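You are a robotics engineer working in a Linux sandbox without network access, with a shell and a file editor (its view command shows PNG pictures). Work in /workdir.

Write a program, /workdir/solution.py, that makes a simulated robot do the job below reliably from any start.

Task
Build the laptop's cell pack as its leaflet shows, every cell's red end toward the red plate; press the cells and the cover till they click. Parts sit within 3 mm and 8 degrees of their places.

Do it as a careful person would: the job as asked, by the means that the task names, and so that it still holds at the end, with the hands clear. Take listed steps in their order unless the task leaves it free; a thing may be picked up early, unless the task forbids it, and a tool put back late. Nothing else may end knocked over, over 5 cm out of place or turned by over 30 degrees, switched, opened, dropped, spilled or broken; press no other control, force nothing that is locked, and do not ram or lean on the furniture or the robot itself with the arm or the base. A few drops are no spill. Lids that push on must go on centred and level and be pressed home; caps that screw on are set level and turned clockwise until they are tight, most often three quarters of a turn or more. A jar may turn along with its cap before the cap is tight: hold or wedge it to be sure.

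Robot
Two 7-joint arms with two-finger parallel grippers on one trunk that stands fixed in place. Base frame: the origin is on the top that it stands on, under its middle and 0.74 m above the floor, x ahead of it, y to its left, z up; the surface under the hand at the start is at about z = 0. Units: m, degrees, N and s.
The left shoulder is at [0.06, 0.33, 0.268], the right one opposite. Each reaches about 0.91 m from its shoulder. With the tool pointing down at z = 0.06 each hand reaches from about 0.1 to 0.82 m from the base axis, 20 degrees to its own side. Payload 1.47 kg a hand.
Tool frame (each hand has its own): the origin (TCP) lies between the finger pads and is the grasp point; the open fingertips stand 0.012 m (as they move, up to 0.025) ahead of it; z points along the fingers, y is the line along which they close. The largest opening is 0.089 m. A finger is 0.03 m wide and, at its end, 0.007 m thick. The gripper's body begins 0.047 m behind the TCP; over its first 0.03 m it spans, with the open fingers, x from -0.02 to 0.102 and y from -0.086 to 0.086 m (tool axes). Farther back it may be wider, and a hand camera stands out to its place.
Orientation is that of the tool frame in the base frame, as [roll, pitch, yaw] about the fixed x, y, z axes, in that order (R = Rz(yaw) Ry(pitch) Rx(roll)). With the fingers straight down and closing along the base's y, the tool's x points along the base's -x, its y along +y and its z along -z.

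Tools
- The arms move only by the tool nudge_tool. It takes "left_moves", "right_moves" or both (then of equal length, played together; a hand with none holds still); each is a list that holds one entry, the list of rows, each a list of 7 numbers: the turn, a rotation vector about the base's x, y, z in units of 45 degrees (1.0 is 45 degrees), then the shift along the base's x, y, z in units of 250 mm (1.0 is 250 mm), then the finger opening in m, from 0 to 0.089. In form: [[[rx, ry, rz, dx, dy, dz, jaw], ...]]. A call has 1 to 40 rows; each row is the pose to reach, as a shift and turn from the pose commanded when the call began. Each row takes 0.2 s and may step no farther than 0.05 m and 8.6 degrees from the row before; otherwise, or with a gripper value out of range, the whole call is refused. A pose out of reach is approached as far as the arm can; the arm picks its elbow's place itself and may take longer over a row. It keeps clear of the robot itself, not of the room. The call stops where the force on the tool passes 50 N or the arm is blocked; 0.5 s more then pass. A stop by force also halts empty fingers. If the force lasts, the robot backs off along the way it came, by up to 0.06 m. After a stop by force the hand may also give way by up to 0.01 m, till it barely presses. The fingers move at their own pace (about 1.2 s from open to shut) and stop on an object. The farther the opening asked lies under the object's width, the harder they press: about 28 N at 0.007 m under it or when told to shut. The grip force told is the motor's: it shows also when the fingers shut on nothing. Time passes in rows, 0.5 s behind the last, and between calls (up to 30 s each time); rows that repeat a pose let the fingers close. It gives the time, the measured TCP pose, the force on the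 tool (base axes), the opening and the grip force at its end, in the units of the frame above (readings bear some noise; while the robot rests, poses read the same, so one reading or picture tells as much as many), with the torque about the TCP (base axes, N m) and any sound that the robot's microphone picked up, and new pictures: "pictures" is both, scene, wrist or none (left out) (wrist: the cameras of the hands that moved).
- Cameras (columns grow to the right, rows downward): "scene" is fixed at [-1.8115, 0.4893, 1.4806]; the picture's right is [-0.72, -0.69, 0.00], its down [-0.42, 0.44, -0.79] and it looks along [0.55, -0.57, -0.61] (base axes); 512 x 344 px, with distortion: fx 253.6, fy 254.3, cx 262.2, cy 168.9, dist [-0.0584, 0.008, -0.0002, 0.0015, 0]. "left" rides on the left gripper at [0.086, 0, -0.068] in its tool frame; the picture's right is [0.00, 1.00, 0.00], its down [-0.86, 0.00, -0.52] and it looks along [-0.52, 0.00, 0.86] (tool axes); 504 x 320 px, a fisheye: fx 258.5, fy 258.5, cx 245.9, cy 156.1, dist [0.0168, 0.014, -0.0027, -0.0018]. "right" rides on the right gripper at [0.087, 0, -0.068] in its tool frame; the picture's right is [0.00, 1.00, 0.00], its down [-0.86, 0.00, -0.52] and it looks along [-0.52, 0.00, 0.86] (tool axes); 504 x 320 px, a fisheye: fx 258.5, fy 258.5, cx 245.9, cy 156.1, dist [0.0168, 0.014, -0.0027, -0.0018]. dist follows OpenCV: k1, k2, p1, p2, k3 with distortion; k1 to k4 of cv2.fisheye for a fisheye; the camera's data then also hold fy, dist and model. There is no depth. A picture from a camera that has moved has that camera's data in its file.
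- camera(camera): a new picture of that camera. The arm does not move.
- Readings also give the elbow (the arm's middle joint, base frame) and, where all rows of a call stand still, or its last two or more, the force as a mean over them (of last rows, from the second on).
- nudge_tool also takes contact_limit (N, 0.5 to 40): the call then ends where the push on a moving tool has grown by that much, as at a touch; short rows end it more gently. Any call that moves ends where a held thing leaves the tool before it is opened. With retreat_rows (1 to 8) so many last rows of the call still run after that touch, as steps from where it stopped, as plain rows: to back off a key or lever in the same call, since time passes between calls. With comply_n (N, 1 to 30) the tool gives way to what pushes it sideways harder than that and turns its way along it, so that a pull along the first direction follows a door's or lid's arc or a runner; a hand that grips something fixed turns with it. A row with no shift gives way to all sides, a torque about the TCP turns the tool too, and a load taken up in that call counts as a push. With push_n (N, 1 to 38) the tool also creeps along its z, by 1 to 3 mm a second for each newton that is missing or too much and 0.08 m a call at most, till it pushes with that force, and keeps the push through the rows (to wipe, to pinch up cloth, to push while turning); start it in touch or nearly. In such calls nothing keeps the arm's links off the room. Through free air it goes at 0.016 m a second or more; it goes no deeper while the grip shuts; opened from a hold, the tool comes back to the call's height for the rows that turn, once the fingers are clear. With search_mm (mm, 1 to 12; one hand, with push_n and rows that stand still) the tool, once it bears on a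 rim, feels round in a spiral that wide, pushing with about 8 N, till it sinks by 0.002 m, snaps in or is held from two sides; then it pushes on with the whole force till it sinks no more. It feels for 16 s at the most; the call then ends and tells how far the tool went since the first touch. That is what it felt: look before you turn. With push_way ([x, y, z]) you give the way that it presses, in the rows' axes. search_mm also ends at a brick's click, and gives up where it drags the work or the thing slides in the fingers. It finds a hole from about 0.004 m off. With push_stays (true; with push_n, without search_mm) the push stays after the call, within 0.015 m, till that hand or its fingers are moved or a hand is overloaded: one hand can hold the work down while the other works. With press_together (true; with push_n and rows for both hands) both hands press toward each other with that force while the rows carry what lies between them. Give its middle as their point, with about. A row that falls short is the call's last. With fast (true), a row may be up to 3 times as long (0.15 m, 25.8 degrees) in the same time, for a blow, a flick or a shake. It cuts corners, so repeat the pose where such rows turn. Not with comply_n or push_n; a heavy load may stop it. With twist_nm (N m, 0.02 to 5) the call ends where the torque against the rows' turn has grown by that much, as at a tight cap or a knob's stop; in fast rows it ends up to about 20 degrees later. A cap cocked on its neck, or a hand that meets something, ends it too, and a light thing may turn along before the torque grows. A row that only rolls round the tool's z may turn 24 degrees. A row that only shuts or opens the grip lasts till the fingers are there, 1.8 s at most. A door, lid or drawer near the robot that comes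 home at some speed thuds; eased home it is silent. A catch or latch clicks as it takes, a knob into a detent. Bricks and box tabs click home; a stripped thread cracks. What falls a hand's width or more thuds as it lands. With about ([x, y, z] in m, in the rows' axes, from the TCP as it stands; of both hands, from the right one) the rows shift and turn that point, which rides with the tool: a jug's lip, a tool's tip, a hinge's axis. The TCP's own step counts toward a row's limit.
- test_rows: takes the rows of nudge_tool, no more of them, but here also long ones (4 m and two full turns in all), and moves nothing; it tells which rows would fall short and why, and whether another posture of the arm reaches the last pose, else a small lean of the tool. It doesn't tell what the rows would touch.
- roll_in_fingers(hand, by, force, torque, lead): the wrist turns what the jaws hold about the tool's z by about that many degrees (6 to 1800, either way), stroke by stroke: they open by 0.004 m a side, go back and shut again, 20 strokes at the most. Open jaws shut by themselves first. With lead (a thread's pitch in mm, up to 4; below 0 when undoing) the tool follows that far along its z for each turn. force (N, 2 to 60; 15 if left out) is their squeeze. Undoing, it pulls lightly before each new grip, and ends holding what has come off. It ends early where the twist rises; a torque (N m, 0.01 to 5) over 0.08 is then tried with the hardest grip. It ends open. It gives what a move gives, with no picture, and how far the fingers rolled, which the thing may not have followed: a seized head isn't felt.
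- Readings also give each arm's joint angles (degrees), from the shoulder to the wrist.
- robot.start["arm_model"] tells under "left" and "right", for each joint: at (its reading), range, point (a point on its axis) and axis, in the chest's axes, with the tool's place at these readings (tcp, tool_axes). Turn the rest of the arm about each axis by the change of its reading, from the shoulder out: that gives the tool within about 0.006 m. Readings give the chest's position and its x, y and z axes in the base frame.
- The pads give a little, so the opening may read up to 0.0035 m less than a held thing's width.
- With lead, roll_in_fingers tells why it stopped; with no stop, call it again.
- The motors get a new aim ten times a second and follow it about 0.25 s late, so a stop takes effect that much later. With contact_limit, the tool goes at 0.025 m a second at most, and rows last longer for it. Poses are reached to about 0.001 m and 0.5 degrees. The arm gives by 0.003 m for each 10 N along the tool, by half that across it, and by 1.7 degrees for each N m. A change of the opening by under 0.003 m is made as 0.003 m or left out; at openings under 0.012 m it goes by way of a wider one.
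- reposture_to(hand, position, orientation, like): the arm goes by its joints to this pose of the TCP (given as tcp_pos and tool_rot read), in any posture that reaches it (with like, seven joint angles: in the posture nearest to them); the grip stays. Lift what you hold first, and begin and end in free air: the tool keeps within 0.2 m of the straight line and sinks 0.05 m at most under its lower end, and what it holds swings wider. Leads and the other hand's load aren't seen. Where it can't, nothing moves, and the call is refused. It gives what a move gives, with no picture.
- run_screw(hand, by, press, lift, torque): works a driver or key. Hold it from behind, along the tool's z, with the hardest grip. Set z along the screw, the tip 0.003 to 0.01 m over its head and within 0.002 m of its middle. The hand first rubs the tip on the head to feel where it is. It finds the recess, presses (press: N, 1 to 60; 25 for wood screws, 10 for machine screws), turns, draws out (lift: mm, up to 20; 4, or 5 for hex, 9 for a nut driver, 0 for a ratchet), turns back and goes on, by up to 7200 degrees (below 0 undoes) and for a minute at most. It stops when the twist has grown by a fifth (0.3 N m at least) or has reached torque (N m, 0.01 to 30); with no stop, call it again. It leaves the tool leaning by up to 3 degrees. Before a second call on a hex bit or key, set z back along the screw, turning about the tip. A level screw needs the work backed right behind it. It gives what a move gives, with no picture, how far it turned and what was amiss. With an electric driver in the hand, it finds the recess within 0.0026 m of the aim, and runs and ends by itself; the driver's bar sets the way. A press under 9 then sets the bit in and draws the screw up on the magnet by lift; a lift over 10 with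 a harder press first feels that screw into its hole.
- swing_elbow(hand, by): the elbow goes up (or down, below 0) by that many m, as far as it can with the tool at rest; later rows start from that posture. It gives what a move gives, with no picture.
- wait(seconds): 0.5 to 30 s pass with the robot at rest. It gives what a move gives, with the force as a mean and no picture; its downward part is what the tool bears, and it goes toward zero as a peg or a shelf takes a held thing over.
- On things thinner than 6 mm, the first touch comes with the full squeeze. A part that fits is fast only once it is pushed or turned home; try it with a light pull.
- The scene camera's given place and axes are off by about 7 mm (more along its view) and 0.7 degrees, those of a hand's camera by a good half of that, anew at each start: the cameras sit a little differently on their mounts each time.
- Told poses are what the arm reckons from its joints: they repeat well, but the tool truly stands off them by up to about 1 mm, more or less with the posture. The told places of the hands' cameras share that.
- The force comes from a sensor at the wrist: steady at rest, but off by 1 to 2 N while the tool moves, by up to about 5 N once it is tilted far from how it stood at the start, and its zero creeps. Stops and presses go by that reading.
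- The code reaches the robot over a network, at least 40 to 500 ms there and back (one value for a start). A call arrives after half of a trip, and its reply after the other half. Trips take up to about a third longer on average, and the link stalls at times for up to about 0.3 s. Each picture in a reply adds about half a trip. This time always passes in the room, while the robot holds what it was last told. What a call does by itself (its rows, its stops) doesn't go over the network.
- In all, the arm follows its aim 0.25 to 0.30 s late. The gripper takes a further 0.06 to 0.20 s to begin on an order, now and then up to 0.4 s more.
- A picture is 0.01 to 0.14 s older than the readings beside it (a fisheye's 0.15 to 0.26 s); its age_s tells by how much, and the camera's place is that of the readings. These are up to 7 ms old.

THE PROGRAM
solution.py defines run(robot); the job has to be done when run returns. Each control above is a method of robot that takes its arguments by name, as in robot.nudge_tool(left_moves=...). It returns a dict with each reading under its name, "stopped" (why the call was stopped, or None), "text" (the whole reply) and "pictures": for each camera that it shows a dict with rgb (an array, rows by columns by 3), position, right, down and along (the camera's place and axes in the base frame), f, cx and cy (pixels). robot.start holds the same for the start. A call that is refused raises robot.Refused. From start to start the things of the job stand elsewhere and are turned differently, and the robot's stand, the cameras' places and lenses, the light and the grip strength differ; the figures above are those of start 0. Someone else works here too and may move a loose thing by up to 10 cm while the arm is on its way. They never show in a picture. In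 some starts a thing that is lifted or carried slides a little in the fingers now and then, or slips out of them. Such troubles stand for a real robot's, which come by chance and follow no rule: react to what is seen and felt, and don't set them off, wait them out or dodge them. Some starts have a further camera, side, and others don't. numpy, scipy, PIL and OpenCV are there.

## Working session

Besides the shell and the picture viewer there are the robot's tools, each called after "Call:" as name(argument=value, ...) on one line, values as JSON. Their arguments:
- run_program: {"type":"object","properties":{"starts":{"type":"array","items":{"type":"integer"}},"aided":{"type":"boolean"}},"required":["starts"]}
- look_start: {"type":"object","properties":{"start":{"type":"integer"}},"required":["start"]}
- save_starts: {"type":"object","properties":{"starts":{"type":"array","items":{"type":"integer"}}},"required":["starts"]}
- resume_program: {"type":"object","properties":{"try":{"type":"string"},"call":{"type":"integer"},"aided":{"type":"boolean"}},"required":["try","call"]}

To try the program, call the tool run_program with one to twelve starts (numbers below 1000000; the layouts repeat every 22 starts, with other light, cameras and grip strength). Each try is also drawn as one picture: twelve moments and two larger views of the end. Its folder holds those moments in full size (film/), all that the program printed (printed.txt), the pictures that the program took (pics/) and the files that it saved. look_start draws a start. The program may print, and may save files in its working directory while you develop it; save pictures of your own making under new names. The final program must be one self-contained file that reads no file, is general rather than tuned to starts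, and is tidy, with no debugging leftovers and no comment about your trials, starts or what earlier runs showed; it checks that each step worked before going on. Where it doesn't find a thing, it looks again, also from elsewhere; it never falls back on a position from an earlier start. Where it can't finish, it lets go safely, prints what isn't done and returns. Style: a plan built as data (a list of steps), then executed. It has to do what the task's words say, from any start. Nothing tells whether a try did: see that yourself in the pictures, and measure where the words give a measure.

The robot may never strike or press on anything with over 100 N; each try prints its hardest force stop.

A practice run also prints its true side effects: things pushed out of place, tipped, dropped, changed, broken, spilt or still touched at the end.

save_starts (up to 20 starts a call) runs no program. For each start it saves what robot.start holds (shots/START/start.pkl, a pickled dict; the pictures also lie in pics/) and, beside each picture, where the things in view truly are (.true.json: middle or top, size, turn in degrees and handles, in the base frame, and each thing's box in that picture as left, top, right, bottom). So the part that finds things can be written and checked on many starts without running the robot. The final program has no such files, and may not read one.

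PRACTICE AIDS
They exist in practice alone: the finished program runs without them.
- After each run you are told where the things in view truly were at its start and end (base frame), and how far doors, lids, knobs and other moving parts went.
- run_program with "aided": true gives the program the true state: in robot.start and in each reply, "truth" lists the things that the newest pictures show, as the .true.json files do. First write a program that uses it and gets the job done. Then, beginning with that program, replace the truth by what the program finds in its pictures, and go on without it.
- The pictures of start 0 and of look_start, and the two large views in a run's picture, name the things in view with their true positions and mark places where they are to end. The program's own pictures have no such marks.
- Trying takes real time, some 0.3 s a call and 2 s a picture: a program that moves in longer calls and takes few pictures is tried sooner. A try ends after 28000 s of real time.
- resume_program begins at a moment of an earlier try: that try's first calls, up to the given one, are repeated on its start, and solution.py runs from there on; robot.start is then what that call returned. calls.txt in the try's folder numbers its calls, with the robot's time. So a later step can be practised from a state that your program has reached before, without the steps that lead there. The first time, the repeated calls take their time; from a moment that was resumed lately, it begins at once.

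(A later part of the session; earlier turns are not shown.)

```bash
cd /workdir; cat src/h_bench.py
```

```text
# ---------------------------------------------------------------- keeping track of the things

# Where the hands look from: side, x, y and yaw. The later ones are for things that the first do not show.
LOOKOUTS = [('left', 0.3, 0.3, 0), ('left', 0.3, 0.3, 180), ('left', 0.3, 0.55, 180), ('left', 0.3, 0.55, 0),
            ('right', 0.3, -0.25, 0), ('right', 0.3, -0.25, 180), ('right', 0.3, 0.02, 180), ('right', 0.3, 0.02, 0)]
FURTHER_LOOKOUTS = [('right', 0.48, 0.0, 180), ('right', 0.48, -0.3, 180), ('left', 0.48, 0.3, 180),
                    ('right', 0.25, -0.5, 180), ('right', 0.3, -0.5, 0), ('left', 0.3, 0.75, 180),
                    ('left', 0.3, 0.75, 0), ('left', 0.48, 0.55, 180), ('left', 0.2, 0.15, 120),
                    ('right', 0.2, -0.15, 240), ('left', 0.2, 0.52, 270), ('right', 0.2, -0.52, 90)]
LOOKOUT_HEIGHT = 0.34
DIRECTED = (SHELL, COVER, CELL)
BARCODE = box(range(-38, 25), (1.5, 3, 4.5), [10])
RED_END = box((25, 27, 29), (-3, 0, 3), [8.5])
CONNECTOR = box((33, 36, 39, 42), [-2.5], (1, 3, 5))
FLAT, SLOPING, FREE = (10, 10, 0, 0, 0, 10), (10, 10, 5, 0, 10, 10), (10, 10, 5, 10, 10, 10)


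def levelled(place, height):
    return pose(*place[:2, 3], height, heading(place))


def lifted(place, view, height):
    """The place, so much higher on a picture's line of sight."""
    toward_eye = view.camera[:3, 3] - place[:3, 3]
    return pose(*toward_eye * height / toward_eye[2]) @ place


def turned_like(place, other):
    """The place, or the same turned end for end if that is more like the other."""
    return place if place[:3, 0] @ other[:3, 0] >= 0 else place @ HALF_TURN


def fit_thing(kind, shape, views, guesses, slack, reaches=(8, 4, 2, 2), covers=()):
    """The best fit from several guesses, tried till one is trusted. A cell matches only with its red end right."""
    fits = []
    for guess in guesses:
        fits.append(fit(views, shape, guess, slack, reaches, covers))
        if kind is CELL:
            redness = views[-1].share('red', carried(fits[-1].place, RED_END))
            fits[-1].match *= 0.4 + 0.6 * ramp(np.nan_to_num(redness, nan=0.3), 0.05, 0.4)
        if fits[-1].match >= kind.trusted:
            break
    return max(fits, key=lambda each: each.match)


def filling(kind):
    """Points throughout a thing."""
    return box(*(np.linspace(-0.45, 0.45, 5) * each for each in kind.size))


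def slid(place, shifts=(0, 7, -7)):
    return [place @ pose(shift * MM) for shift in shifts]


class Bench:
    """What lies where."""

    def __init__(self, body):
        self.body, self.parts, self.overview = body, [], []
        self.lost = []   # thin parts that have gone missing, each where it was last
        self.shell_shape = Shape(*SHELL.shape.solids, *mark_solids())

    def every(self, kind):
        return [part for part in self.parts if part.kind.upright is kind]

    def missing(self, kind):
        """How many things of a kind there is no trace of."""
        return kind.count - sum(part.kind.upright is kind for part in self.parts + self.lost)

    def loose(self, kind):
        return [part for part in self.every(kind) if part.base is not self.shell]

    @property
    def shell(self):
        return next(iter(self.every(SHELL)), None)

    def lies_on_shell(self, place):
        return bool(self.shell) and self.shell.gaps(np.r_[place[:2, 3], 5 * MM]) < 0

    def shape(self, kind):
        return self.shell_shape if kind is SHELL else kind.shape

    def heights(self, points, margin, ignored=None):
        """How high the things reach that are within a margin of these points."""
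        heights = np.zeros(points.shape[:-1])
        for part in (part for part in self.parts if part is not ignored):
            local = carried(inverse(part.place), points)[..., :2]
            if abs(local).max(-1).min() < 0.11 + margin:
                for low, high in zip(*part.kind.blocks):
                    over = ((local > low[:2] - margin) & (local < high[:2] + margin)).all(-1)
                    heights = np.maximum(heights, over * (part.place[2, 3] + high[2]))
        return heights

    def seat(self, part, seat):
        part.base, part.local = self.shell, seat
        self.parts += [part] * (part not in self.parts)
        self.lost = [each for each in self.lost if each is not part]
        self.shell_shape = Shape(*self.shell_shape.solids, *(solid.moved(seat) for solid in part.kind.shape.solids))

    # -- reading pictures

    def measure(self, kind, views, guesses, covers=()):
        """Fits a thing that lies on the table. A cell or the cover may also lie higher, on something."""
        found = fit_thing(kind, self.shape(kind), views, [levelled(each, kind.height) for each in guesses], FLAT,
                          covers=covers)
        if kind is CELL:
            return self.measure_cell(views, guesses, covers, found)
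        return self.measure_cover(views, guesses, covers, found) if kind is COVER else found

    def measure_cell(self, views, guesses, covers, flat):
        free = max((fit_thing(CELL, CELL.shape, views, starts, SLOPING, covers=covers)
                    for starts in ([flat.place], [lifted(flat.place, views[-1], 5 * MM)], guesses)),
                   key=lambda each: each.match)
        height, slope = free.place[2, 3] - CELL.height, abs(free.place[2, 0])
        body = carried(free.place, filling(CELL))
        propped = any(part.gaps(body).min() < 6 * MM for part in self.parts if part.kind is not CELL)
        higher = height > 1.8 * MM or slope > 0.05 and height > 0
        return free if higher and free.match >= flat.match + (0 if propped else 0.1) else flat

    def measure_cover(self, views, guesses, covers, flat):
        """The bar code on the cover's label tells which way round it is."""
        guesses = guesses + [raised(flat.place, 7 * MM) @ pose(roll=roll) for roll in (14, -14)]
        free = max((fit(views, COVER.shape, guess, FREE, covers=covers) for guess in guesses),
                   key=lambda each: each.match)
        found = free if free.match > flat.match + 0.02 and free.place[2, 3] > COVER.height + 3 * MM else flat
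        found.place = min(found.place, found.place @ HALF_TURN,
                          key=lambda place: views[-1].lightness(carried(place, BARCODE)))
        return found

    def sightings(self, kind, view, covers=()):
        """Fits of all loose things of a kind that a picture shows, with how sure each is."""
        found = []
        for score, guess in spot([view], kind, 0.25 if kind is CELL else 0.45):
            if any(part.base and part.gaps(guess[:3, 3]) < -2 * MM for part in self.every(kind)):
                continue
            on_shell = kind in (CELL, COVER) and self.lies_on_shell(guess)
            guesses = [lifted(guess, view, height * MM) for height in ((8, 16, 0) if on_shell else (0,))]
            best = max((self.measure(kind, [view], [each @ turn for each in guesses], covers)
                        for turn in ((pose(), HALF_TURN) if kind in (SHELL, CELL) else (pose(),))),
                       key=lambda each: each.match)
            if best.match > (0.6 if on_shell else 0.5):
                found.append((score * best.match, best))
        return found

    def register(self, kind, views):
        """Adds the things of a kind that are missing, as far as these pictures show them."""
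        found = [(sure / (1 + distance(each.place, view.camera) ** 2 * 5), each.place)
                 for view in views for sure, each in self.sightings(kind, view)]
        for _, place in sorted(found, key=lambda each: -each[0]):
            taken = any(other.gaps(place[:3, 3]) < 5 * MM for other in self.every(kind))
            if not taken and self.missing(kind):
                self.parts.append(Part(kind, place))

    def track(self, part, views, covers=()):
        """Updates a thing's place from close pictures; tells whether they show it."""
        if part.kind.thin:
            return self.track_thin(part, views, covers)
        found = self.measure(part.kind, views, slid(part.place), covers)
        if found.match < part.kind.trusted:
            others = [other for other in self.every(part.kind) if other is not part]
            fits = [each for _, each in self.sightings(part.kind, views[-1], covers)
                    if distance(each.place, part.place) < 0.15
                    and all(other.gaps(each.place[:3, 3]) > 0 for other in others)]
            found = max([found] + fits, key=lambda each: each.match)
        if found.match < 0.5:
            return False
        part.place = found.place if part.kind in DIRECTED else turned_like(found.place, part.place)
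        return True

    def track_thin(self, part, views, covers):
        found = fit(views, part.kind.shape, part.place, (3, 2, 0.2, 0, 0, 3), (4, 2, 2), covers)
        if found.match < 0.45:
            return False
        part.place = found.place
        return True

    def grounded(self, part, down, up):
        """A thin part's place, moved onto what lies under it if that is no farther down or up than given."""
        length, width, height = np.array(part.kind.size) / 2
        underside = carried(part.place, box(np.linspace(-length, length, 25), np.linspace(-width, width, 5), [-height]))
        gaps = underside[:, 2] - self.heights(underside, -0.3 * MM)
        gap = gaps[gaps > -up].min(initial=1.0)
        return raised(part.place, -gap if gap < down else 0)

    def fit_stray(self, kind, views, guess):
        """Fits a thin part that stands or lies level, or leans on something if that fits better."""
        covers = [(part.kind.opaque, part.place) for part in self.parts if part.gaps(guess[:3, 3]) < 0.06]

        def fitted(shape, start, slack, turn):
            """The fit's merit, which allows for what is hidden, and the fit. It counts less if it is inside a thing."""
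            found = fit(views, shape, start, slack, (6, 4, 2, 2), covers)
            whole, place = agreement(views, shape, found.place), found.place @ inverse(turn)
            body = carried(place, filling(kind))
            inside = (body[:, 2] < self.heights(body, -MM) - MM) | (self.body.room.gaps(body, 0.0) < -0.008)
            possible = ramp(inside.mean(), 0.45, 0.15)
            return possible * np.sqrt(found.match * whole), Fit(place, possible * whole)

        merit, free = fitted(FACES[kind], guess, (5, 5, 5, 20, 8, 8), pose())
        body, level = carried(free.place, filling(kind)), levelled(free.place, free.place[2, 3])
        propped = self.heights(body, 5 * MM).max() > body[:, 2].min() + MM
        fits = [fitted(shape, self.grounded(Part(each, level), 9 * MM, 9 * MM), (5, 5, 0.5, 0, 0, 8), turn)
                for each, shape, turn in ((kind, FACES[kind], pose()), (LYING[kind], LYING[kind].shape, ON_SIDE))]
        return max(fits + [(merit - (0.04 if propped else 0.15), free)], key=lambda each: each[0])[1]

    def stray_fits(self, kind, views, middle, reach):
        """Fits of a thin part that may lie in any way near a point, with how sure each is; the best first."""
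        if not views:
            return []
        alike = {'black': (SHELL, COVER, CELL, *THIN), 'white': THIN}.get(kind.paint, (CELL, kind))
        known = [(Shape(part.kind.hull, margin=2 * MM), part.place) for part in self.parts if part.kind.upright in alike]
        known += [(Shape(COVER.shape.solids[1]), part.place) for part in self.every(COVER) if kind.paint == 'white']
        known += [(Shape(STAND.hull, margin=0.015), place) for place in self.body.room.stands]
        guesses = [guess for cue in (colour_cue, strip_cue)[:1 + (kind.paint == 'black')]
                   for guess in strewn(views, kind, cue, middle, reach, known,
                                       lambda points: self.heights(points, 0.02) + 4 * MM, self.body.random)[:6]]
        fits = [(score, self.fit_stray(kind, views, guess)) for score, guess in guesses if score > 0.03]
        return sorted(((np.sqrt(score) * each.match ** 2, each) for score, each in fits), key=lambda each: -each[0])

    def stray_part(self, kind, views, place):
        """The part for the fit of a thin one. The board's connector tells which way round it is."""
        def contrast(way):
            connector, other_end = (carried(way, CONNECTOR * [end, 1, 1]) for end in (1, -1))
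            return max((view.lightness(connector) / view.lightness(other_end) for view in views
                        if unit(view.camera[:3, 3] - way[:3, 3]) @ way[:3, 1] < -0.2
                        and view.shows(np.vstack([connector, other_end])).all()), default=0)

        ways = [place @ pose(yaw=yaw, roll=roll) for yaw in (0, 180) for roll in (0, 180)]
        marked = [way for way in ways if kind is BOARD and contrast(way) > 1.45]
        place = max(marked, key=contrast) if marked else max(ways, key=lambda way: way[2, 2] - way[2, 1])
        if abs(place[2, 1]) > abs(place[2, 2]):
            part = Part(LYING[kind], place @ ON_SIDE)
        elif kind is BOARD and (not marked or place[2, 2] < 0):
            part = Part(INVERTED_BOARD, place @ DOWN if place[2, 2] < 0 else place)
        else:
            part = Part(kind if place[2, 2] > 0.99 else LEANING[kind], place)
        part.place = self.grounded(part, 3 * MM, 1.2 * MM)
        return part

    # -- going to look

    def look_from(self, arm, tool):
        visit = arm.visit(tool, 0.0, arm.gap if arm.held else FULL_GAP, arm.load)
        if visit:
            with suppress(Trouble):
                arm.go_above(visit)
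                if not arm.held and arm.jaw < FULL_GAP:
                    arm.grip(FULL_GAP)
                return arm.look()
        return None

    def look_out(self, side, x, y, yaw):
        arm = next(arm for arm in self.body.arms if arm.side == side)
        return self.look_from(arm, pose(x, y, LOOKOUT_HEIGHT, yaw) @ DOWN)

    def look_at(self, place, height, yaws, arms=None):
        """A picture from above a place, with the hand that gets there most easily."""
        tools = [pose(*place[:2, 3], height, heading(place) + yaw) @ pose(shift) @ DOWN
                 for yaw in yaws for shift in (0.0, -0.05)]
        visits = [arm.visit(tool) for arm in arms or self.body.arms for tool in tools]
        for visit in sorted(filter(None, visits), key=lambda visit: visit.cost)[:3]:
            view = self.look_from(visit.arm, visit.tool)
            if view:
                return view
        return None

    def look_across(self, place, height, yaws=(90, 270)):
        """Pictures of a place from several sides."""
        return list(filter(None, (self.look_at(place, height, (yaw, yaw + 30, yaw - 30)) for yaw in yaws)))

    def look_for_stray(self, lost, place):
        """Looks for a thin part round a place, then closely at both its faces; gives the part if it is found."""
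        kind, tried, best = lost.kind.upright, [], (0.11, None, None)
        views = self.look_across(place, 0.14, (90, 0, 270))
        for sure, guess in self.stray_fits(kind, views, place[:3, 3], 0.12):
            new = all(distance(guess.place, other) > 0.025 for other in tried)
            if new and sure > 0.035 and len(tried) < 3 and best[0] < 0.22:
                tried.append(guess.place)
                close = self.look_across(guess.place, 0.085)
                for sure, found in self.stray_fits(kind, views + close, guess.place[:3, 3], 0.025)[:1]:
                    if sure > best[0] and found.match > 0.45:
                        best = sure, found.place, close
        _, place, close = best
        if place is None:
            return None
        for other in self.parts:
            if close and not other.kind.thin and other.gaps(place[:3, 3]) < 0.05:
                self.track(other, close, [(kind.shape, place)])
        part = self.stray_part(kind, views + close, place)
        if part.kind is lost.kind and distance(part.place, lost.place) < 0.01:
            part.failures = lost.failures
        self.lost.remove(lost)
        self.parts.append(part)
        return part

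    def search_for_stray(self, lost):
        spots = [pose(x, y) for x in (0.13, 0.3, 0.47) for y in np.arange(-0.55, 0.8, 0.18)]
        spots = sorted(spots, key=lambda spot: distance(spot, lost.place))[:10]
        turn = pose(yaw=self.body.random.uniform(30, 60))
        return any(self.look_for_stray(lost, spot @ turn) for spot in [levelled(lost.place, 0.0)] + spots)

    def search(self, kind, near=None):
        """Looks round for missing things of a kind, first where one was last."""
        lookouts = LOOKOUTS + FURTHER_LOOKOUTS
        if near is not None:
            view = self.look_at(near, 0.24, (0, 90, 180, 270))
            self.register(kind, [view] if view else [])
            lookouts = sorted(lookouts, key=lambda lookout: np.hypot(*(near[:2, 3] - lookout[1:3])))
        for lookout in lookouts:
            if not self.missing(kind):
                return
            view = self.look_out(*lookout)
            self.register(kind, [view] if view else [])

    def recover(self, lost):
        """Looks for a thing that is not where it was, and gives it if it is found; a thin one as a new part.
        What stands in a rack is read anew when it is needed."""
        kind = lost.kind
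        self.parts = [each for each in self.parts if each is not lost and (each.base is not lost or kind is SHELL)]
        if kind.thin:
            lost.local, lost.base = lost.place, None
            self.lost += [lost] * (lost not in self.lost)
            return self.look_for_stray(lost, levelled(lost.place, 0.0))
        lost.failures.clear()
        known = list(self.parts)
        self.search(kind, lost.place)
        found = [each for each in self.parts if each not in known]
        if found:
            lost.place = found[0].place if kind in DIRECTED else turned_like(found[0].place, lost.place)
            self.parts.remove(found[0])
        if found or kind is not CELL:
            self.parts.append(lost)
        return lost if found else None

    def missed(self, part):
        """Looks for a thing that a close picture does not show; gives the trouble that this makes."""
        return Trouble(f'the {part.kind.name} is not where it was', 1 if self.recover(part) else 4)

    def calibrate(self, arm):
        """Finds how the hand's camera sits on its mount, on a thing that it can easily look at from all round."""
        def effort(part):
            visits = [arm.visit(pose(*part.place[:2, 3], 0.1, heading(part.place) + yaw) @ DOWN)
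                      for yaw in (0, 90, 180, 270)]
            return sum(min(visit.cost, 6) if visit else 6 for visit in visits) - 4 * (part.kind is SHELL)

        targets = sorted((part for part in self.parts if part.kind is not CELL), key=effort)
        return any(self.calibrate_on(arm, part) for part in targets[:1] + targets)

    def calibrate_on(self, arm, part):
        shape, views, places = self.shape(part.kind), [], []
        for height, yaw in ((0.2, 90), (0.1, 90), (0.1, 180), (0.1, 270), (0.1, 0)):
            view = self.look_at(part.place, height, (yaw, yaw + 35, yaw - 35)[:3 if views else 1], [arm])
            if view and not views:
                self.track(part, [view])
            found = view and fit([view], shape, part.place, (10, 10, 4, 1, 1, 5), (16, 8, 4, 2, 2))
            if found and found.match > 0.5:
                views.append(view)
                places.append(found.place)
                part.place = levelled(found.place, part.kind.height)
        if len(views) < 4:
            return False
        mount, place, match = adjust_mount(views, shape, places, part.place)
        if match < 0.5:
            return False
        arm.mount[:], part.place = mount, place
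        return True

    def take_stock(self, kinds):
        self.body.room.find_stands(self.overview)
        self.parts = self.every(SHELL)
        for kind in kinds:
            self.register(kind, self.overview)

    def survey(self):
        """Looks over the table, calibrates the hands' cameras and reads the pictures anew."""
        start = self.body.reply['pictures']
        self.overview = [arm.view(start[arm.side]) if arm.side in start else arm.look() for arm in self.body.arms]
        for lookout in LOOKOUTS:
            self.body.room.find_walls(self.overview)
            self.overview += filter(None, [self.look_out(*lookout)])
        self.take_stock((SHELL, COVER, PLATE_RACK, BOARD_RACK))
        self.find(SHELL)
        for arm in self.body.arms:
            self.calibrate(arm)
        self.take_stock((COVER, PLATE_RACK, BOARD_RACK, CELL_REST, CELL))
        for rack in self.every(BOARD_RACK):
            with suppress(Trouble):
                self.find_board(rack)

    def find(self, kind):
        """The loose things of a kind. They are looked for if none is known, or if one has been lost."""
        if not self.loose(kind) and not kind.thin:
            self.search(kind)
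        elif not self.loose(kind) and self.missing(kind):
            rack = self.find(BOARD_RACK if kind is BOARD else PLATE_RACK)[0]
            self.find_board(rack) if kind is BOARD else self.find_plates(rack)
            self.lost += [Part(kind, rack.place)] * (not self.loose(kind))
        for lost in [part for part in self.lost if part.kind.upright is kind]:
            self.search_for_stray(lost)
        if not self.loose(kind):
            raise Trouble(f'no {kind.name} was found', weight=10)
        return self.loose(kind)

    def close_view(self, part, yaws, height=0.12):
        view = self.look_at(part.place, height, yaws)
        if not view:
            raise Trouble(f'no hand can look at the {part.kind.name}')
        if not self.track(part, [view]):
            raise self.missed(part)
        return view

    def find_plates(self, rack):
        """Tells the plates in the rack by the colour of their upper edges."""
        view = self.close_view(rack, (90, 270))
        self.parts = [part for part in self.parts if part.base is not rack]
        edge, readings, slots = box(range(-20, 21, 5), [0], (6.5, 8)), [], {}
        for slot in (pose(x * MM, 0, 13.8 * MM, 90) for x in SLOTS):
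            shares = {paint: np.nan_to_num(view.share(colour, carried(rack.place @ slot, edge)))
                      for paint, colour in (('red', 'red'), ('black', 'dark'), ('white', 'white'))}
            shares['black'] -= shares['red']
            readings.append((max(shares.values()), max(shares, key=shares.get), slot))
        for share, paint, slot in sorted(readings, key=lambda reading: -reading[0]):
            if share > 0.35 and self.missing(PLATES[paint]):
                slots[paint] = slot[0, 3]
                self.parts.append(Part(PLATES[paint], slot, rack))
        if slots.get('red', 0) > slots.get('black', 0):
            for part in (part for part in self.parts if part.base is rack):
                part.local = part.local @ HALF_TURN

    def find_board(self, rack):
        """The board's white connector marks its leading end, on the face with the chips."""
        plain = None
        for yaws in ((90, 270), (90,), (270,)):
            view = self.close_view(rack, yaws, 0.08)
            slot = pose(z=14 * MM)
            if carried(inverse(rack.place), view.camera[:3, 3])[1] > 0:
                slot = slot @ HALF_TURN
            board = Part(BOARD, slot, rack)
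            if self.track_thin(board, [view], ()):
                ends = [view.lightness(carried(board.place, CONNECTOR * [way, 1, 1])) for way in (1, -1)]
                if ends[0] > 1.45 * ends[1]:
                    return self.parts.append(board)
                plain = Part(BOARD, board.local @ HALF_TURN, rack)
        self.parts += filter(None, [plain])

    def free_room(self, ignored):
        """A grid of points on the table, and how far each is from the nearest thing but the ignored one."""
        points, maps, _ = overhead(self.overview, 0.0)
        bare = np.uint8(maps['table'] > 0.7)
        bare[ignored.gaps(points + [0, 0, ignored.place[2, 3] + MM]) < 0.015] = 1
        for part in (part for part in self.parts if part is not ignored):
            bare[part.gaps(points + [0, 0, part.place[2, 3] + MM]) < 0] = 0
        for part in self.lost:
            bare[np.linalg.norm(points - part.place[:3, 3], axis=-1) < 0.03] = 0
        return points, cv2.distanceTransform(bare, cv2.DIST_L2, 5) * PITCH

    def room_about(self, part):
        """A function that tells for any points how far they are from the things other than this one."""
        points, room = self.free_room(part)
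        return lambda spots: sample(room, (spots - points[0, 0])[None, :, 1::-1] / PITCH)[0]

    def free_places(self, part):
        """Places on the bare table with room for a thing and the fingers."""
        points, room = self.free_room(part)
        return points[::7, ::7][room[::7, ::7] > max(part.kind.size[0] * MM / 2 + 0.015, 0.045)]

    def roomy_place(self):
        """The place near the shell's own that leaves the hands the most room beside the arms' columns."""
        room = self.room_about(self.shell)
        spine, outline = box(range(-80, 81, 20), [0], [0]), box(range(-110, 111, 10), (-29, 0, 29), [0])

        def cost(step):
            place = self.shell.place @ pose(step[0] * MM, step[1] * MM, 0, step[2])
            apart = min(np.linalg.norm((carried(place, spine) - shoulder(side))[:, :2], axis=1).min() for side in SIDES)
            return (max(0.195 - apart, 0) + 3 * max(0.015 - room(carried(place, outline)).min(), 0)
                    + 0.2 * MM * np.linalg.norm(step))

        steps = [step for step in product(range(-35, 36, 5), range(-35, 36, 5), range(-12, 13, 4))
                 if np.hypot(*step[:2]) <= 36]
        x, y, yaw = min(steps, key=cost)
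        return self.shell.place @ pose(x * MM, y * MM, 0, yaw)
```

```bash
cd /workdir; sed -n 1,340p src/i_job.py
```

```text
# ---------------------------------------------------------------- the job

@dataclass
class Handling:
    """How a kind of part is held and put in; in mm and degrees."""
    openings: tuple   # of the fingers as they come down, beyond its width
    release: float    # the opening beyond its width that lets it go
    bite: float       # how far the fingertips reach below its middle
    deepest: float    # how far a corner of theirs may reach below its middle
    offsets: tuple    # where along its length it may be held
    leans: tuple      # how the hand may lean along it and across it
    floor: float      # how far above the table the fingers stay as it is put in; it falls the rest of the way
    play: float       # how far short of that it may stop and yet be in


LEANS = ((0, 0), (20, 0), (-20, 0))
CELL_LEANS = tuple(product((0, 20, -20, 40, -40), (0, 20, -20)))
FLAT_LEANS = tuple(product((0, 15, -15, 45, -45), (0, 8, -8, 16, -16, 30, -30)))
FLAT_OFFSETS = (0, 8, -8, 16, -16, 27, -27)
HANDLING = {**dict.fromkeys(PLATES.values(), Handling((15,), 10, -2.7, 0.3, (0,), LEANS, 12.3, 5)),
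            **dict.fromkeys((BOARD, INVERTED_BOARD), Handling((18,), 11, -3.5, 0.3, (0,), LEANS, 12.3, 5)),
            **dict.fromkeys(LEANING.values(), Handling((18,), 10, -2, 0.3, (0,), LEANS, 0, 0)),
            **dict.fromkeys(LYING.values(), Handling((8, 4.5), 10, 4, 0, FLAT_OFFSETS, FLAT_LEANS, 0, 0)),
            CELL: Handling((17.6, 8.6), 4.6, 4, 7.5, (0, -10, 10, -20, 20), CELL_LEANS, 21.6, 0),
            COVER: Handling((18, 10), 10, 2.8, 8, (0, -15, 15), LEANS, 2, 2.5)}
SQUEEZE = 11 * MM
PINCH_PUSH = 18.0   # N; keeps the fingertips from riding up on a flat part
# Where a part is offered to its seat, one place after the other: along and across the part, in mm.
OFFERS = ((0, 0), (1, 0), (-1, 0), (0, 1), (0, -1), (2, 0), (-2, 0), (0, 2), (0, -2))
RISE = 0.07
LEEWAYS = (0.0, 5 * MM, 10 * MM)
RIB_OPENING = 14 * MM
SEAT_PLAY = 2.5 * MM
PRESS_LIMIT = 46.0
TRIES = 30


@dataclass(eq=False)
class Step:
    """A part, its seat in the shell's frame, and whether it is pressed till it clicks."""
    name: str
    kind: Kind
    seat: np.ndarray
    clicks: bool = False

    @property
    def seatings(self):
        """Some parts fit either way round."""
        return [self.seat] + ([] if self.kind in (CELL, BOARD) else [self.seat @ HALF_TURN])


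def seat(x, y, z, yaw=0):
    return pose(x * MM, y * MM, z * MM, yaw)


# The shell's x runs toward the red plate, its y toward the guard board; a cell's x runs toward its red end.
PLAN = [Step('red plate', PLATES['red'], seat(103.5, -2, 11.3, 90)),
        Step('black plate', PLATES['black'], seat(-103.5, -2, 11.3, 90)),
        Step('first white plate', PLATES['white'], seat(34.5, -2, 11.3, 90)),
        Step('second white plate', PLATES['white'], seat(-34.5, -2, 11.3, 90)),
        Step('guard board', BOARD, seat(0, 23.4, 11.5)),
        *(Step(f'cell {1 + k}', CELL, seat(x, y, 11.6), clicks=True)
          for k, (y, x) in enumerate(product((9.1, -13.1), (69, 0, -69)))),
        Step('cover', COVER, seat(0, 0, 15.5), clicks=True)]


@dataclass
class Grasp:
    """A way to take a part: the tool's pose in the part's frame, and the fingers' opening."""
    part: Part
    tool: np.ndarray
    opening: float
    cost: float

    @property
    def hold(self):
        return gripped(inverse(self.tool))

    def visit(self, arm):
        """The arm's way to this grasp. It costs more, the more it is like those that have failed."""
        visit = arm.visit(self.part.place @ self.tool, RISE, self.opening)
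        for failed_arm, tool in self.part.failures if visit else ():
            shift, turn = (np.linalg.norm(each) for each in difference(tool, self.tool))
            visit.cost += 0.5 + 6 * (arm is failed_arm) * ramp(turn + 10 * shift, 0.9, 0)
        return visit


def gripped(hold):
    """A part's pose in the tool's frame once the fingers have shut on it and squared it."""
    across = hold[:3, abs(hold[1, :3]).argmax()]
    across = across * np.sign(across[1])
    squared = small_move([0, 0, 0, *unit(np.cross(across, [0, 1, 0])) * np.degrees(np.arccos(min(across[1], 1)))]) @ hold
    squared[:3, 3] = hold[:3, 3] * [1, 0, 1]
    return squared


def squarely_held(hold):
    """Whether a lying part is held by its edges, near its middle and square to the fingers."""
    return abs(hold[0, 0]) > 0.99 and hold[2, 2] < -0.99 and abs(hold[0, 3]) < 10 * MM


def release_gap(kind, hold):
    return (span(kind, hold) + HANDLING[kind].release) * MM


def resting(kind, hold):
    """How a held part is set down on the table. An inverted board is to topple onto its plain side."""
    if kind is INVERTED_BOARD:
        return pose(z=8.3 * MM, roll=-30)
    if kind.proper and span(kind, hold) == kind.size[2]:
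        return pose(z=kind.proper.height) @ ON_SIDE
    return pose(z=kind.height)


def standing(kind, place):
    """A part of this kind at a place, set upright."""
    return Part(kind.proper, levelled(place, kind.proper.height)) if kind.proper else Part(kind, place)


def finger_points(opening, tip):
    """Points on the ends of both fingers, in the tool's frame."""
    return np.vstack([box(range(-15, 16, 3), way * (opening / 2 + np.array([0, thick / 2, thick])), [tip / MM - back])
                      for way in (1, -1) for thick, back in ((7, 0), (7, 4), (7, 9), (12, 14))])


def release_pose(kind, hold, place):
    """The tool's pose as it lets a part go into a seat at this place."""
    tool, handling = place @ inverse(hold), HANDLING[kind]
    fingers = finger_points(release_gap(kind, hold) / MM, fingertip(kind.size[1] * MM))
    return raised(tool, max(handling.floor * MM - carried(tool, fingers)[:, 2].min(), 0))


def touch_pose(place):
    """The pose at which the shut fingers, pointing down along this place's z, touch it with their lowest part."""
    tool = place @ DOWN
    points = carried(tool, finger_points(0, fingertip(0.0)))
    lowest = points[points[:, 2] < points[:, 2].min() + 0.5 * MM].mean(0)
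    return pose(*(place[:3, 3] - lowest)) @ tool


class Job:
    def __init__(self, robot):
        self.body = Body(robot)
        self.bench = Bench(self.body)
        self.offered = None   # the part that has been let go over its seat, and its pose in the shell's frame

    @property
    def carrier(self):
        return next((arm for arm in self.body.arms if arm.held), None)

    # -- choosing

    def grasps(self, part):
        if part.kind in LYING.values():
            return sorted(self.flat_grasps(part), key=lambda grasp: grasp.cost)[:80]
        return self.upright_grasps(part)

    def upright_grasps(self, part):
        handling = HANDLING[part.kind]
        others = [other for other in self.bench.parts if other not in (part, part.base)
                  and other.kind.paint != 'pink' and distance(other.place, part.place) < 0.2]
        tip, top = fingertip(part.kind.size[1] * MM), pose(z=part.kind.size[2] * MM / 2)
        upright = top @ pose(roll=-np.degrees(np.arcsin(part.place[2, 1])) * part.kind.thin) @ inverse(top)
        for flip, offset, lean, spare in product((0, 180), handling.offsets, handling.leans, handling.openings):
            opening = part.kind.size[1] + spare
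            fingers = finger_points(opening, tip)
            tool = pose(offset * MM, 0, 0, flip, *lean) @ pose(z=tip - handling.bite * MM) @ DOWN
            sunk = max(-handling.deepest * MM - carried(tool, fingers)[:, 2].min(), 0)
            tool = upright @ tool @ pose(z=sunk / tool[2, 2])
            room = min((other.gaps(carried(part.place @ tool, fingers)).min() for other in others), default=1.0)
            cost = (0.5 * (spare < handling.openings[0]) + 8 * ramp(room, 4 * MM, -4 * MM) ** 2 + sunk / MM / 2
                    + abs(offset) / 12 + np.abs(lean).sum() / 10 + abs(offset * lean[0]) / 100)
            yield Grasp(part, tool, opening * MM, cost)

    def flat_grasps(self, part):
        """Ways to take a lying part by its edges or its ends, the fingers coming down as far as the things let them."""
        handling, half, to_part = HANDLING[part.kind], np.array(part.kind.size) * MM / 2, inverse(part.place)
        for turn, offset, lean, spare in product((0, 90, 180, 270), handling.offsets, handling.leans, handling.openings):
            by_ends = turn % 180 > 0
            width = part.kind.size[0 if by_ends else 1]
            if width > 70:
                continue
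            tip = fingertip(width * MM)
            frame = pose(*part.place[:3, 3], heading(part.place) + turn)
            tool = frame @ pose(offset * MM, 0, 0, 0, *lean) @ pose(z=tip) @ DOWN
            fingers = carried(tool, np.vstack([finger_points(width, tip), finger_points(width + spare, tip)]))
            clearance = (fingers[:, 2] - self.bench.heights(fingers, 1.5 * MM, part)).min()
            tips = carried(to_part @ tool, box(range(-15, 16, 2), (-width / 2, width / 2), [tip / MM])).reshape(-1, 2, 3)
            beside = abs(tips[..., int(by_ends)]) < half[int(by_ends)] - MM
            bites = np.sort(np.where(beside, half[2] - tips[..., 2], -1.0), 0)[-2:].mean(0)
            drop = min(clearance, handling.bite * MM - bites.min())
            bite = bites.min() + drop * to_part[2, 2]
            if bite > 0.5 * MM:
                cost = (5 * ramp(bite, 1.8 * MM, 0.5 * MM) + 5 * ramp(beside.sum(0).min(), 6, 2) + by_ends
                        + 0.5 * (spare < handling.openings[0]) + abs(offset) / 8 + np.abs(lean).sum() / 10)
                yield Grasp(part, to_part @ raised(tool, -drop), (width + spare) * MM, cost)

    def shifts(self, part):
        """Shifts that give a fallen part more room, with their costs; the best first."""
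        room, body, found = self.bench.room_about(part), carried(part.place, filling(part.kind)), []
        for angle, length in product(range(0, 360, 90), (0.02, 0.045, 0.075, 0.11, 0.15)):
            shift = length * pose(yaw=heading(part.place) + angle)[:3, 0]
            swept = (body + np.linspace(0, shift, 16)[:, None]).reshape(-1, 3)
            blocked = self.bench.heights(swept, 0.0, part) > swept[:, 2] + MM
            blocked |= (room(swept) < MM) & (self.bench.heights(swept, 0.012) == 0)
            found.append((40 * blocked.mean() + 8 * ramp(room(body + shift), 0.02, 0).mean() + 20 * length, shift))
        return sorted(found, key=lambda each: each[0])

    def contacts(self, part, shift):
        """Poses behind a part from which the shut fingers can give it a shift, with their costs; the best first."""
        fingers, track = finger_points(0, fingertip(0.0)), np.linspace(0, shift, 16)[:, None]
        body, way = carried(part.place, filling(part.kind)), unit(shift)
        for aside, yaw in product((0, 8, -8, 14, -14), range(0, 360, 90)):
            tool = touch_pose(levelled(part.place, 0.0) @ pose(yaw=yaw))
            tool[:3, 3] += np.cross([0, 0, aside * MM], way)
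            tool[:3, 3] += way * ((body @ way).min() - (carried(tool, fingers) @ way).max() - 5 * MM)
            swept = carried(tool, fingers) + track
            floor = (self.bench.heights(swept, 1.5 * MM, part) - swept[..., 2]).max(1)
            if floor.max() < body[:, 2].max() - MM:
                yield abs(aside) / 10, raised(tool, floor.max() + 3 * MM * (floor[0] < floor.max()))

    def choose_shove(self, part):
        """The visits at both ends of the best way to shift a part, if possible to where it can be taken."""
        best, least, place = None, np.inf, part.place
        for cost, shift in self.shifts(part):
            ways = (([arm.visit(each, RISE, 0.0) for each in (tool, pose(*shift) @ tool)], cost + extra)
                    for extra, tool in self.contacts(part, shift) for arm in self.body.arms if cost + extra < least)
            visits, cost = next((way for way in ways if all(way[0])), (None, np.inf))
            if visits:
                part.place = pose(*shift) @ place
                cost += 0 if self.choose(None, [part], 8) else 5
                part.place = place
            if cost < least:
                best, least = visits, cost
        return best

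    def visit_holding(self, arm, kind, hold, tool, start=None):
        return arm.visit(tool, RISE, release_gap(kind, hold), kind.balls(hold), start)

    def way_in(self, step, arm, hold, start=None):
        """The visit that takes a held part to its seat, and its pose in the shell's frame."""
        if hold[2, 2] > -0.9:
            return None, None
        for seating in step.seatings:
            tool = release_pose(step.kind, hold, self.bench.shell.place @ seating)
            put = self.visit_holding(arm, step.kind, hold, tool, start)
            if put:
                put.cost += 0 if seating is step.seat else 8
                return put, seating
        return None, None

    def choose(self, step, parts, least=np.inf):
        """The best grasp that costs less than given, and its visits. For a step, the same hand puts the part in."""
        best = None
        grasps = sorted((grasp for part in parts for grasp in self.grasps(part)), key=lambda grasp: grasp.cost)
        for grasp, arm in product(grasps, self.body.arms):
            visits = [grasp.visit(arm) if grasp.cost < least - 0.5 else None]
            if step and visits[0] and grasp.cost + visits[0].cost < least:
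                visits.append(self.way_in(step, arm, grasp.hold, visits[0].way[-1])[0])
            if all(visits) and grasp.cost + sum(visit.cost for visit in visits) < least:
                best, least = (grasp, *visits), grasp.cost + sum(visit.cost for visit in visits)
        return best

    def resting_places(self, arm, part, hold):
        """Where a part may be laid down: where it came from and, unless that is a rack, on the bare table."""
        shell = self.bench.shell.place
        if part.base or part.kind in (CELL, COVER) and part.place[2, 3] < part.kind.height + 2 * MM:
            yield part.place
        if not part.base:
            points = self.bench.free_places(part)
            handy = np.array([0.33, 0.5 * (shell[1, 3] + shoulder(arm.side)[1] / 3), 0])
            points = points[np.argsort(np.linalg.norm(points - handy, axis=1))][:96:8]
            for point, turn in product(points, (0, 180, 90, 270)):
                yield pose(*point, heading(shell) + turn) @ resting(part.kind, hold)

    def stopover(self, step, arm, part, hold):
        """A visit that lays a part down. For a step, a hand can take the part from there to its seat."""
        for place in self.resting_places(arm, part, hold):
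            put = self.visit_holding(arm, part.kind, hold, place @ inverse(hold))
            if put and (not step or put.cost < 5 and self.choose(step, [standing(part.kind, place)], 10)):
                return put
        return None

    # -- handling

    def home_in(self, arm, grasp, visit):
        """Looks at a part from ever closer; gives the tool's pose for the grasp."""
        part, views = grasp.part, [arm.look()]
        while True:
            before = part.place
            for each in filter(None, (part.base, part)):
                if not self.bench.track(each, views[-2:]) and not self.bench.track(each, views[-1:]):
                    raise self.bench.missed(each)
            tool = part.place @ grasp.tool
            shift, turn = difference(visit.tool, tool)
            if np.linalg.norm(shift) > 0.012 or np.linalg.norm(turn) > 0.25:
                part.failures.clear()
                raise Trouble(f'the {part.kind.name} has moved')
            if len(views) > 2 or len(views) > 1 and distance(before, part.place) < 2 * MM:
                return tool
            views.append(arm.look(raised(tool, 0.032)))

    def take(self, grasp, visit, *later):
        arm, part = visit.arm, grasp.part
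        part.failures.append((arm, grasp.tool))
        arm.go_above(visit, *later)
        arm.grip(grasp.opening)
        tool = self.home_in(arm, grasp, visit)
        arm.move(raised(tool, 0.02))
        flat = part.kind in LYING.values()
        touched = arm.feel(raised(tool, -2 * MM), 2.0) if flat else arm.feel(tool, 4.0, 3 * MM)
        if arm.tool[2, 3] > tool[2, 3] + 2.5 * MM:
            raise Trouble(f'the fingers do not get down beside the {part.kind.name}')
        if flat and touched:
            arm.push(PINCH_PUSH * GIVE)
        arm.grip(max(span(part.kind, grasp.hold) * MM - SQUEEZE, 0))
        if not arm.grips(part.kind, grasp.hold):
            arm.grip(grasp.opening)
            if part.kind.thin and not part.base:
                arm.lift()
                self.bench.recover(part)
            raise Trouble(f'the {part.kind.name} is not between the fingers')
        arm.held, arm.hold = part, gripped(inverse(arm.tool) @ part.place)
        part.failures.clear()
        arm.move(raised(arm.tool, 0.015), 5 * MM)
        arm.move(raised(tool, RISE))

    def shove(self, part):
        """Moves a fallen part with the shut fingers to where they have more room beside it."""
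        visits = self.choose_shove(part)
        if not visits:
            return
        first, last = visits
        arm = first.arm
        arm.go_above(first, last)
        arm.barred.append(first.tool)
        arm.grip(0.0)
        arm.move(raised(first.tool, 0.02))
        if arm.feel(raised(first.tool, -3 * MM), 2.0):
            arm.push(2 * GIVE)
```

```bash
cd /workdir; sed -n 341,660p src/i_job.py
```

```text
        start = arm.tool
        arm.feel(pose(*difference(first.tool, last.tool)[0]) @ arm.aim, 18.0, 4 * MM)
        part.place = pose(*difference(start, arm.tool)[0]) @ part.place
        arm.lift()

    def check_grip(self, arm):
        if not arm.holds:
            raise Trouble(f'the {arm.held.kind.name} has slipped out')

    def measure_hold(self, arm, view):
        """Sees whether the held part has slid in the fingers."""
        kind, place = arm.held.kind, arm.tool @ arm.hold
        bare = copy(view)
        bare.load = []
        guesses = slid(place, (0, 7, -7, 14, -14)) + [place @ pose(pitch=pitch) for pitch in (8, -8, 16, -16)]
        guesses += slid(place @ HALF_TURN, (0, 10, -10)) if kind is CELL else []
        unmoved = fit_thing(kind, kind.shape, [bare], [place], (0.25, 0.5, 0.25, 0, 0.25, 0.5), (2, 2))
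        found = fit_thing(kind, kind.shape, [bare], guesses, (3, 1, 1, 0, 2, 1), (6, 3, 2, 2))
        if found.match > max(unmoved.match + 0.17, 0.6) or found.match > 0.95 and distance(found.place, place) > 2.5 * MM:
            arm.hold = gripped(inverse(arm.tool) @ found.place)

    def sight_shell(self, views, covers=()):
        if not self.bench.track(self.bench.shell, views, covers):
            raise self.bench.missed(self.bench.shell)

    def line_up(self, arm, visit, seating):
        """Looks at the held part and the shell from close above; gives the tool's pose that puts the part in."""
        kind, shell = arm.held.kind, self.bench.shell
        view = arm.look()
        for _ in range(3):
            self.check_grip(arm)
            if kind in (CELL, COVER):
                self.measure_hold(arm, view)
            before = shell.place
            if kind is not COVER:
                self.sight_shell([view])
            tool = release_pose(kind, arm.hold, shell.place @ seating)
            shift, turn = difference(visit.tool, tool)
            if np.linalg.norm(shift) > 0.015 or np.linalg.norm(turn) > 0.25:
                raise Trouble(f'the shell or the {kind.name} has moved')
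            if arm.tool[2, 3] < tool[2, 3] + 0.04 and distance(before, shell.place) < 2 * MM:
                break
            view = arm.look(raised(tool, 0.035))
        return tool

    def lower(self, arm, tool):
        """Lowers the held part into its seat; tells whether it went in."""
        handling = HANDLING[arm.held.kind]
        if not handling.play:
            return not arm.feel(tool, 2.0)
        arm.feel(raised(tool, -2 * MM))
        if arm.held.kind is COVER and handling.play < (arm.tool[2, 3] - tool[2, 3]) / MM < 9:
            arm.wiggle()
        return arm.tool[2, 3] - tool[2, 3] < handling.play * MM

    def insert(self, arm, visit, seating):
        """Carries the held part to its seat and lets it go there."""
        kind = arm.held.kind
        if kind is COVER:
            views = [self.bench.look_from(arm, raised(visit.hover, 0.01) @ pose(y=way * 0.11)) for way in (1, -1)]
            if any(views):
                self.sight_shell(list(filter(None, views)))
        arm.go_above(visit)
        for along, across in OFFERS:
            tool = self.line_up(arm, visit, seating)
            place = tool @ arm.hold @ pose(along * MM, across * MM)
            tool = place @ inverse(arm.hold)
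            arm.move(raised(tool, (23 + kind.size[2] / 2) * MM - place[2, 3]), 0.015, 2)
            went_in = self.lower(arm, tool)
            self.check_grip(arm)
            if went_in:
                self.offered = arm.held, seating
                self.let_go(arm)
                return arm.move(raised(arm.aim, 0.015), 5 * MM)
            arm.move(raised(arm.aim, tool[2, 3] + 0.035 - arm.aim[2, 3]), 0.015)
        arm.barred.append(visit.tool)
        raise Trouble(f'the {kind.name} does not go in')

    def let_go(self, arm):
        part = arm.held
        part.base = None
        part.place, arm.held = arm.tool @ arm.hold, None
        arm.grip(release_gap(part.kind, arm.hold))

    def lay_down(self, arm, step=None):
        part = arm.held
        visit = self.stopover(step, arm, part, arm.hold) or self.stopover(None, arm, part, arm.hold)
        if not visit:
            raise Trouble(f'there is no place to put the {part.kind.name} down')
        arm.go_above(visit)
        arm.move(raised(visit.tool, 0.025))
        arm.feel(raised(visit.tool, -2 * MM), stride=3 * MM)
        self.check_grip(arm)
        self.let_go(arm)
        arm.move(raised(arm.aim, 0.02), 5 * MM)
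        arm.move(visit.hover)
        if part.kind.thin:
            self.bench.recover(part)

    def upend(self, arm):
        """Turns the hand up, so that a part held by its edges tips over onto the lower finger; holds it by its faces."""
        kind, side = arm.held.kind, shoulder(arm.side)[1]
        tools = [pose(x, side * share, z, yaw, 65) @ pose(yaw=roll) for x, share, z, yaw, roll
                 in product((0.3, 0.45), (0.3, 1), (0.3, 0.42, 0.55), range(-90, 91, 30), (90, -90))]
        visits = [arm.visit(tool, 0.0, 0.03, arm.load) for tool in tools
                  if kind.proper is not BOARD or (tool @ arm.hold)[2, 1] > 0]
        if not any(visits):
            raise Trouble(f'the {arm.side} hand cannot turn the {kind.name} up')
        arm.go_above(min(filter(None, visits), key=lambda visit: visit.cost + 4 * visit.tool[2, 3]))
        for spare in (6, 9):
            self.check_grip(arm)
            arm.grip((kind.size[1] + spare) * MM)
            arm.grip(0.0)
            if not arm.holds:
                break
        else:
            raise Trouble(f'the {kind.name} does not tip over')
        along, up = arm.hold[:3, 0] * np.sign((arm.tool @ arm.hold)[2, 1]), np.array([0.0, 0.0, -1.0])
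        along = np.array([np.sign(along[0]), 0, 0])
        arm.hold = pose(arm.hold[0, 3], 0, fingertip(0.0) - kind.proper.height)
        arm.hold[:3, :3] = np.column_stack([along, up, np.cross(along, up)])
        self.check_grip(arm)

    def reach_over(self, choices, gap):
        """Brings a hand above the easiest of some poses in the shell's frame, each given with a cost.
        Gives the arm and that pose."""
        shell, best, least = self.bench.shell, None, np.inf
        for (cost, local), arm in product(choices, self.body.arms):
            if not cost and in_line(arm.tool, shell.place @ local, 0.03) and arm.tool[2, 3] < 0.15:
                return arm, local
        for arm in self.body.arms:
            arm.lift()
        for (cost, local), arm in product(sorted(choices, key=lambda choice: choice[0]), self.body.arms):
            visit = arm.visit(shell.place @ local, RISE, gap) if cost < least else None
            if visit and cost + visit.cost < least:
                best, least = (visit, local), cost + visit.cost
        if not best:
            raise Trouble('no hand gets above the shell')
        best[0].arm.go_above(best[0])
        return best[0].arm, best[1]

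    def hover_over(self, arm, local, lying=None):
        """Sees the shell again from close above a pose in its frame, with a part that lies loose in it.
        Gives that pose."""
        shell = self.bench.shell
        planned = shell.place @ local
        view = arm.look(raised(planned, 0.03))
        if lying and lying[0].kind is COVER:
            found = fit_thing(COVER, COVER.shape, [view], slid(shell.place @ lying[1]), (10, 10, 3, 0, 2, 10))
            if found.match > 0.6 and abs(found.place[2, 3] - lying[1][2, 3]) < 3 * MM:
                shell.place = levelled(found.place @ inverse(lying[1]), 0.0)
        else:
            self.sight_shell([view], [(lying[0].kind.shape, shell.place @ lying[1])] if lying else [])
        if not in_line(shell.place @ local, planned):
            raise Trouble('the shell has moved')
        return shell.place @ local

    def draw_out(self, target):
        """Draws the empty shell over the table by its middle rib."""
        shell = self.bench.shell
        choices = [(1, touch_pose(seat(x, -2, 5, yaw))) for x in (0, 69, -69) for yaw in (0, 180)]
        arm, local = self.reach_over(choices, RIB_OPENING)
        arm.grip(RIB_OPENING)
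        tool = self.hover_over(arm, local)
        arm.move(raised(tool, 0.012))
        if arm.feel(tool, 4.0):
            raise Trouble('the fingers do not get down beside the rib')
        arm.grip(0.0)
        try:
            arm.feel(target @ local, 8.0, 3 * MM)
        finally:
            shell.place = levelled(arm.tool @ inverse(local), 0.0)
            arm.grip(RIB_OPENING)
            arm.lift()
        self.sight_shell([arm.look()])

    def press_home(self, step, part, seating):
        """Feels that a part lies down in its seat, and presses it there if it is to click."""
        top = raised(seating, part.kind.size[2] * MM / 2)
        arm, local = self.reach_over([(np.abs(lean).sum() / 15, touch_pose(top @ pose(0, 0, 0, yaw, *lean)))
                                      for yaw in (0, 180) for lean in HANDLING[part.kind].leans], 0.0)
        tool = self.hover_over(arm, local, (part, seating))
        arm.move(raised(tool, 0.025))
        arm.grip(0.0)
        idle = arm.reading('force')
        touched = arm.feel(raised(tool, -4 * MM), stride=2 * MM)
        if touched and part.kind is COVER and arm.tool[2, 3] > tool[2, 3] + SEAT_PLAY:
            arm.wiggle()
        seated = touched and abs(arm.tool[2, 3] - tool[2, 3]) < SEAT_PLAY
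        for _ in range(30 * (seated and step.clicks)):
            force = arm.reading('force') - idle
            if self.body.clicks or force[2] > PRESS_LIMIT or not arm.push(1.8 * MM, force[:2] * GIVE / 2):
                break
        arm.move(raised(arm.tool, 0.01), 5 * MM)
        arm.lift()
        if not seated:
            self.offered = None
            self.bench.recover(part)
            raise Trouble(f'the {part.kind.name} does not lie in its seat')
        if step.clicks and not self.body.clicks:
            raise Trouble('there was no click')

    # -- the steps

    def prepare(self):
        """Finds the things, and draws the shell a little away from a column that would hinder the hands."""
        self.bench.survey()
        target = self.bench.roomy_place()
        for _ in range(3):
            if not 0.012 < distance(self.bench.shell.place, target) < 0.045:
                return
            try:
                self.draw_out(target)
            except Trouble as trouble:
                print(f'shell: {trouble}')

    def fetch(self, step):
        """Takes a part for a step. One that has strayed comes first, and is shoved on if it cannot be taken."""
        parts = self.bench.find(step.kind)
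        strays = [part for part in parts if self.bench.lies_on_shell(part.place) or step.kind.thin and not part.base]
        parts = strays[:1] or parts
        fallen, movable = parts[0].kind is not step.kind, strays and step.kind.thin
        for self.body.leeway in LEEWAYS if not movable or len(parts[0].failures) < 3 else ():
            way = not fallen and self.choose(step, parts)
            if way:
                return self.take(*way)
            way = self.choose(None, parts)
            if way and self.stopover(None if fallen else step, way[1].arm, way[0].part, way[0].hold):
                return self.take(*way)
        if movable:
            parts[0].failures.clear()
            self.shove(parts[0])
        self.bench.recover(parts[0])
        raise Trouble(f'the {step.kind.name} could not be taken where it was')

    def advance(self, step):
        """Takes a step further from where it stands; tells whether it is done."""
        if not self.offered:
            if not self.carrier:
                self.fetch(step)
            arm = self.carrier
            if arm.held.kind in LYING.values() and squarely_held(arm.hold):
                self.upend(arm)
            put, seating = self.way_in(step, arm, arm.hold) if arm.held.kind is step.kind else (None, None)
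            if not put:
                self.lay_down(arm, step)
                return False
            self.insert(arm, put, seating)
        self.press_home(step, *self.offered)
        self.bench.seat(*self.offered)
        return True

    def back_off(self, step):
        """Gets the hands up after some trouble, and goes after what has slipped out of them."""
        for arm in self.body.arms:
            if arm.held:
                arm.grip(arm.jaw)
            lost = arm.held if arm.held and not arm.holds else None
            if lost:
                self.let_go(arm)
            arm.lift()
            if lost:
                self.go_after(step, lost)

    def go_after(self, step, lost):
        """Looks for a part that has slipped out. If it may have fallen into its seat, that is left to be felt."""
        found = lost.kind is not CELL and self.bench.recover(lost)
        part, within = (found, 3 * MM) if found else (lost, 0.012)
        self.offered = next(((part, seating) for seating in step.seatings if part.kind is step.kind
                             and in_line(part.place, self.bench.shell.place @ seating, within)), None)
        if not self.offered and lost.kind is CELL:
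            self.bench.recover(lost)

    def carry_out(self, step):
        """Tries a step again and again; tells whether it is done."""
        tries, troubled = TRIES, False
        self.offered, self.body.clicks, self.body.leeway = None, 0, 0.0
        for arm in self.body.arms:
            arm.shunned, arm.barred = [], []
        while tries > 0:
            try:
                if troubled:
                    self.back_off(step)
                if self.advance(step):
                    return True
                tries -= 1
            except Trouble as trouble:
                print(f'{step.name}: {trouble}')
                tries, troubled = tries - trouble.weight, True
        return False

    def withdraw(self):
        """Lays down what is still held, and takes the hands away from the pack."""
        for arm in self.body.arms:
            arm.shunned, arm.barred = [], []
            with suppress(Trouble):
                arm.lift()
                if arm.held:
                    self.lay_down(arm)
        for arm in self.body.arms if self.bench.shell else ():
            with suppress(Trouble):
                arm.park((self.bench.shell.place[None, :3, 3], np.array([0.12])))


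def run(robot):
    job, steps = Job(robot), list(PLAN)
    try:
        job.prepare()
        while steps and job.carry_out(steps[0]):
            steps.pop(0)
    except Trouble as trouble:
        print(trouble)
    finally:
        job.withdraw()
        print('Not done: ' + ', '.join(step.name for step in steps) if steps else 'The pack is built.')
```

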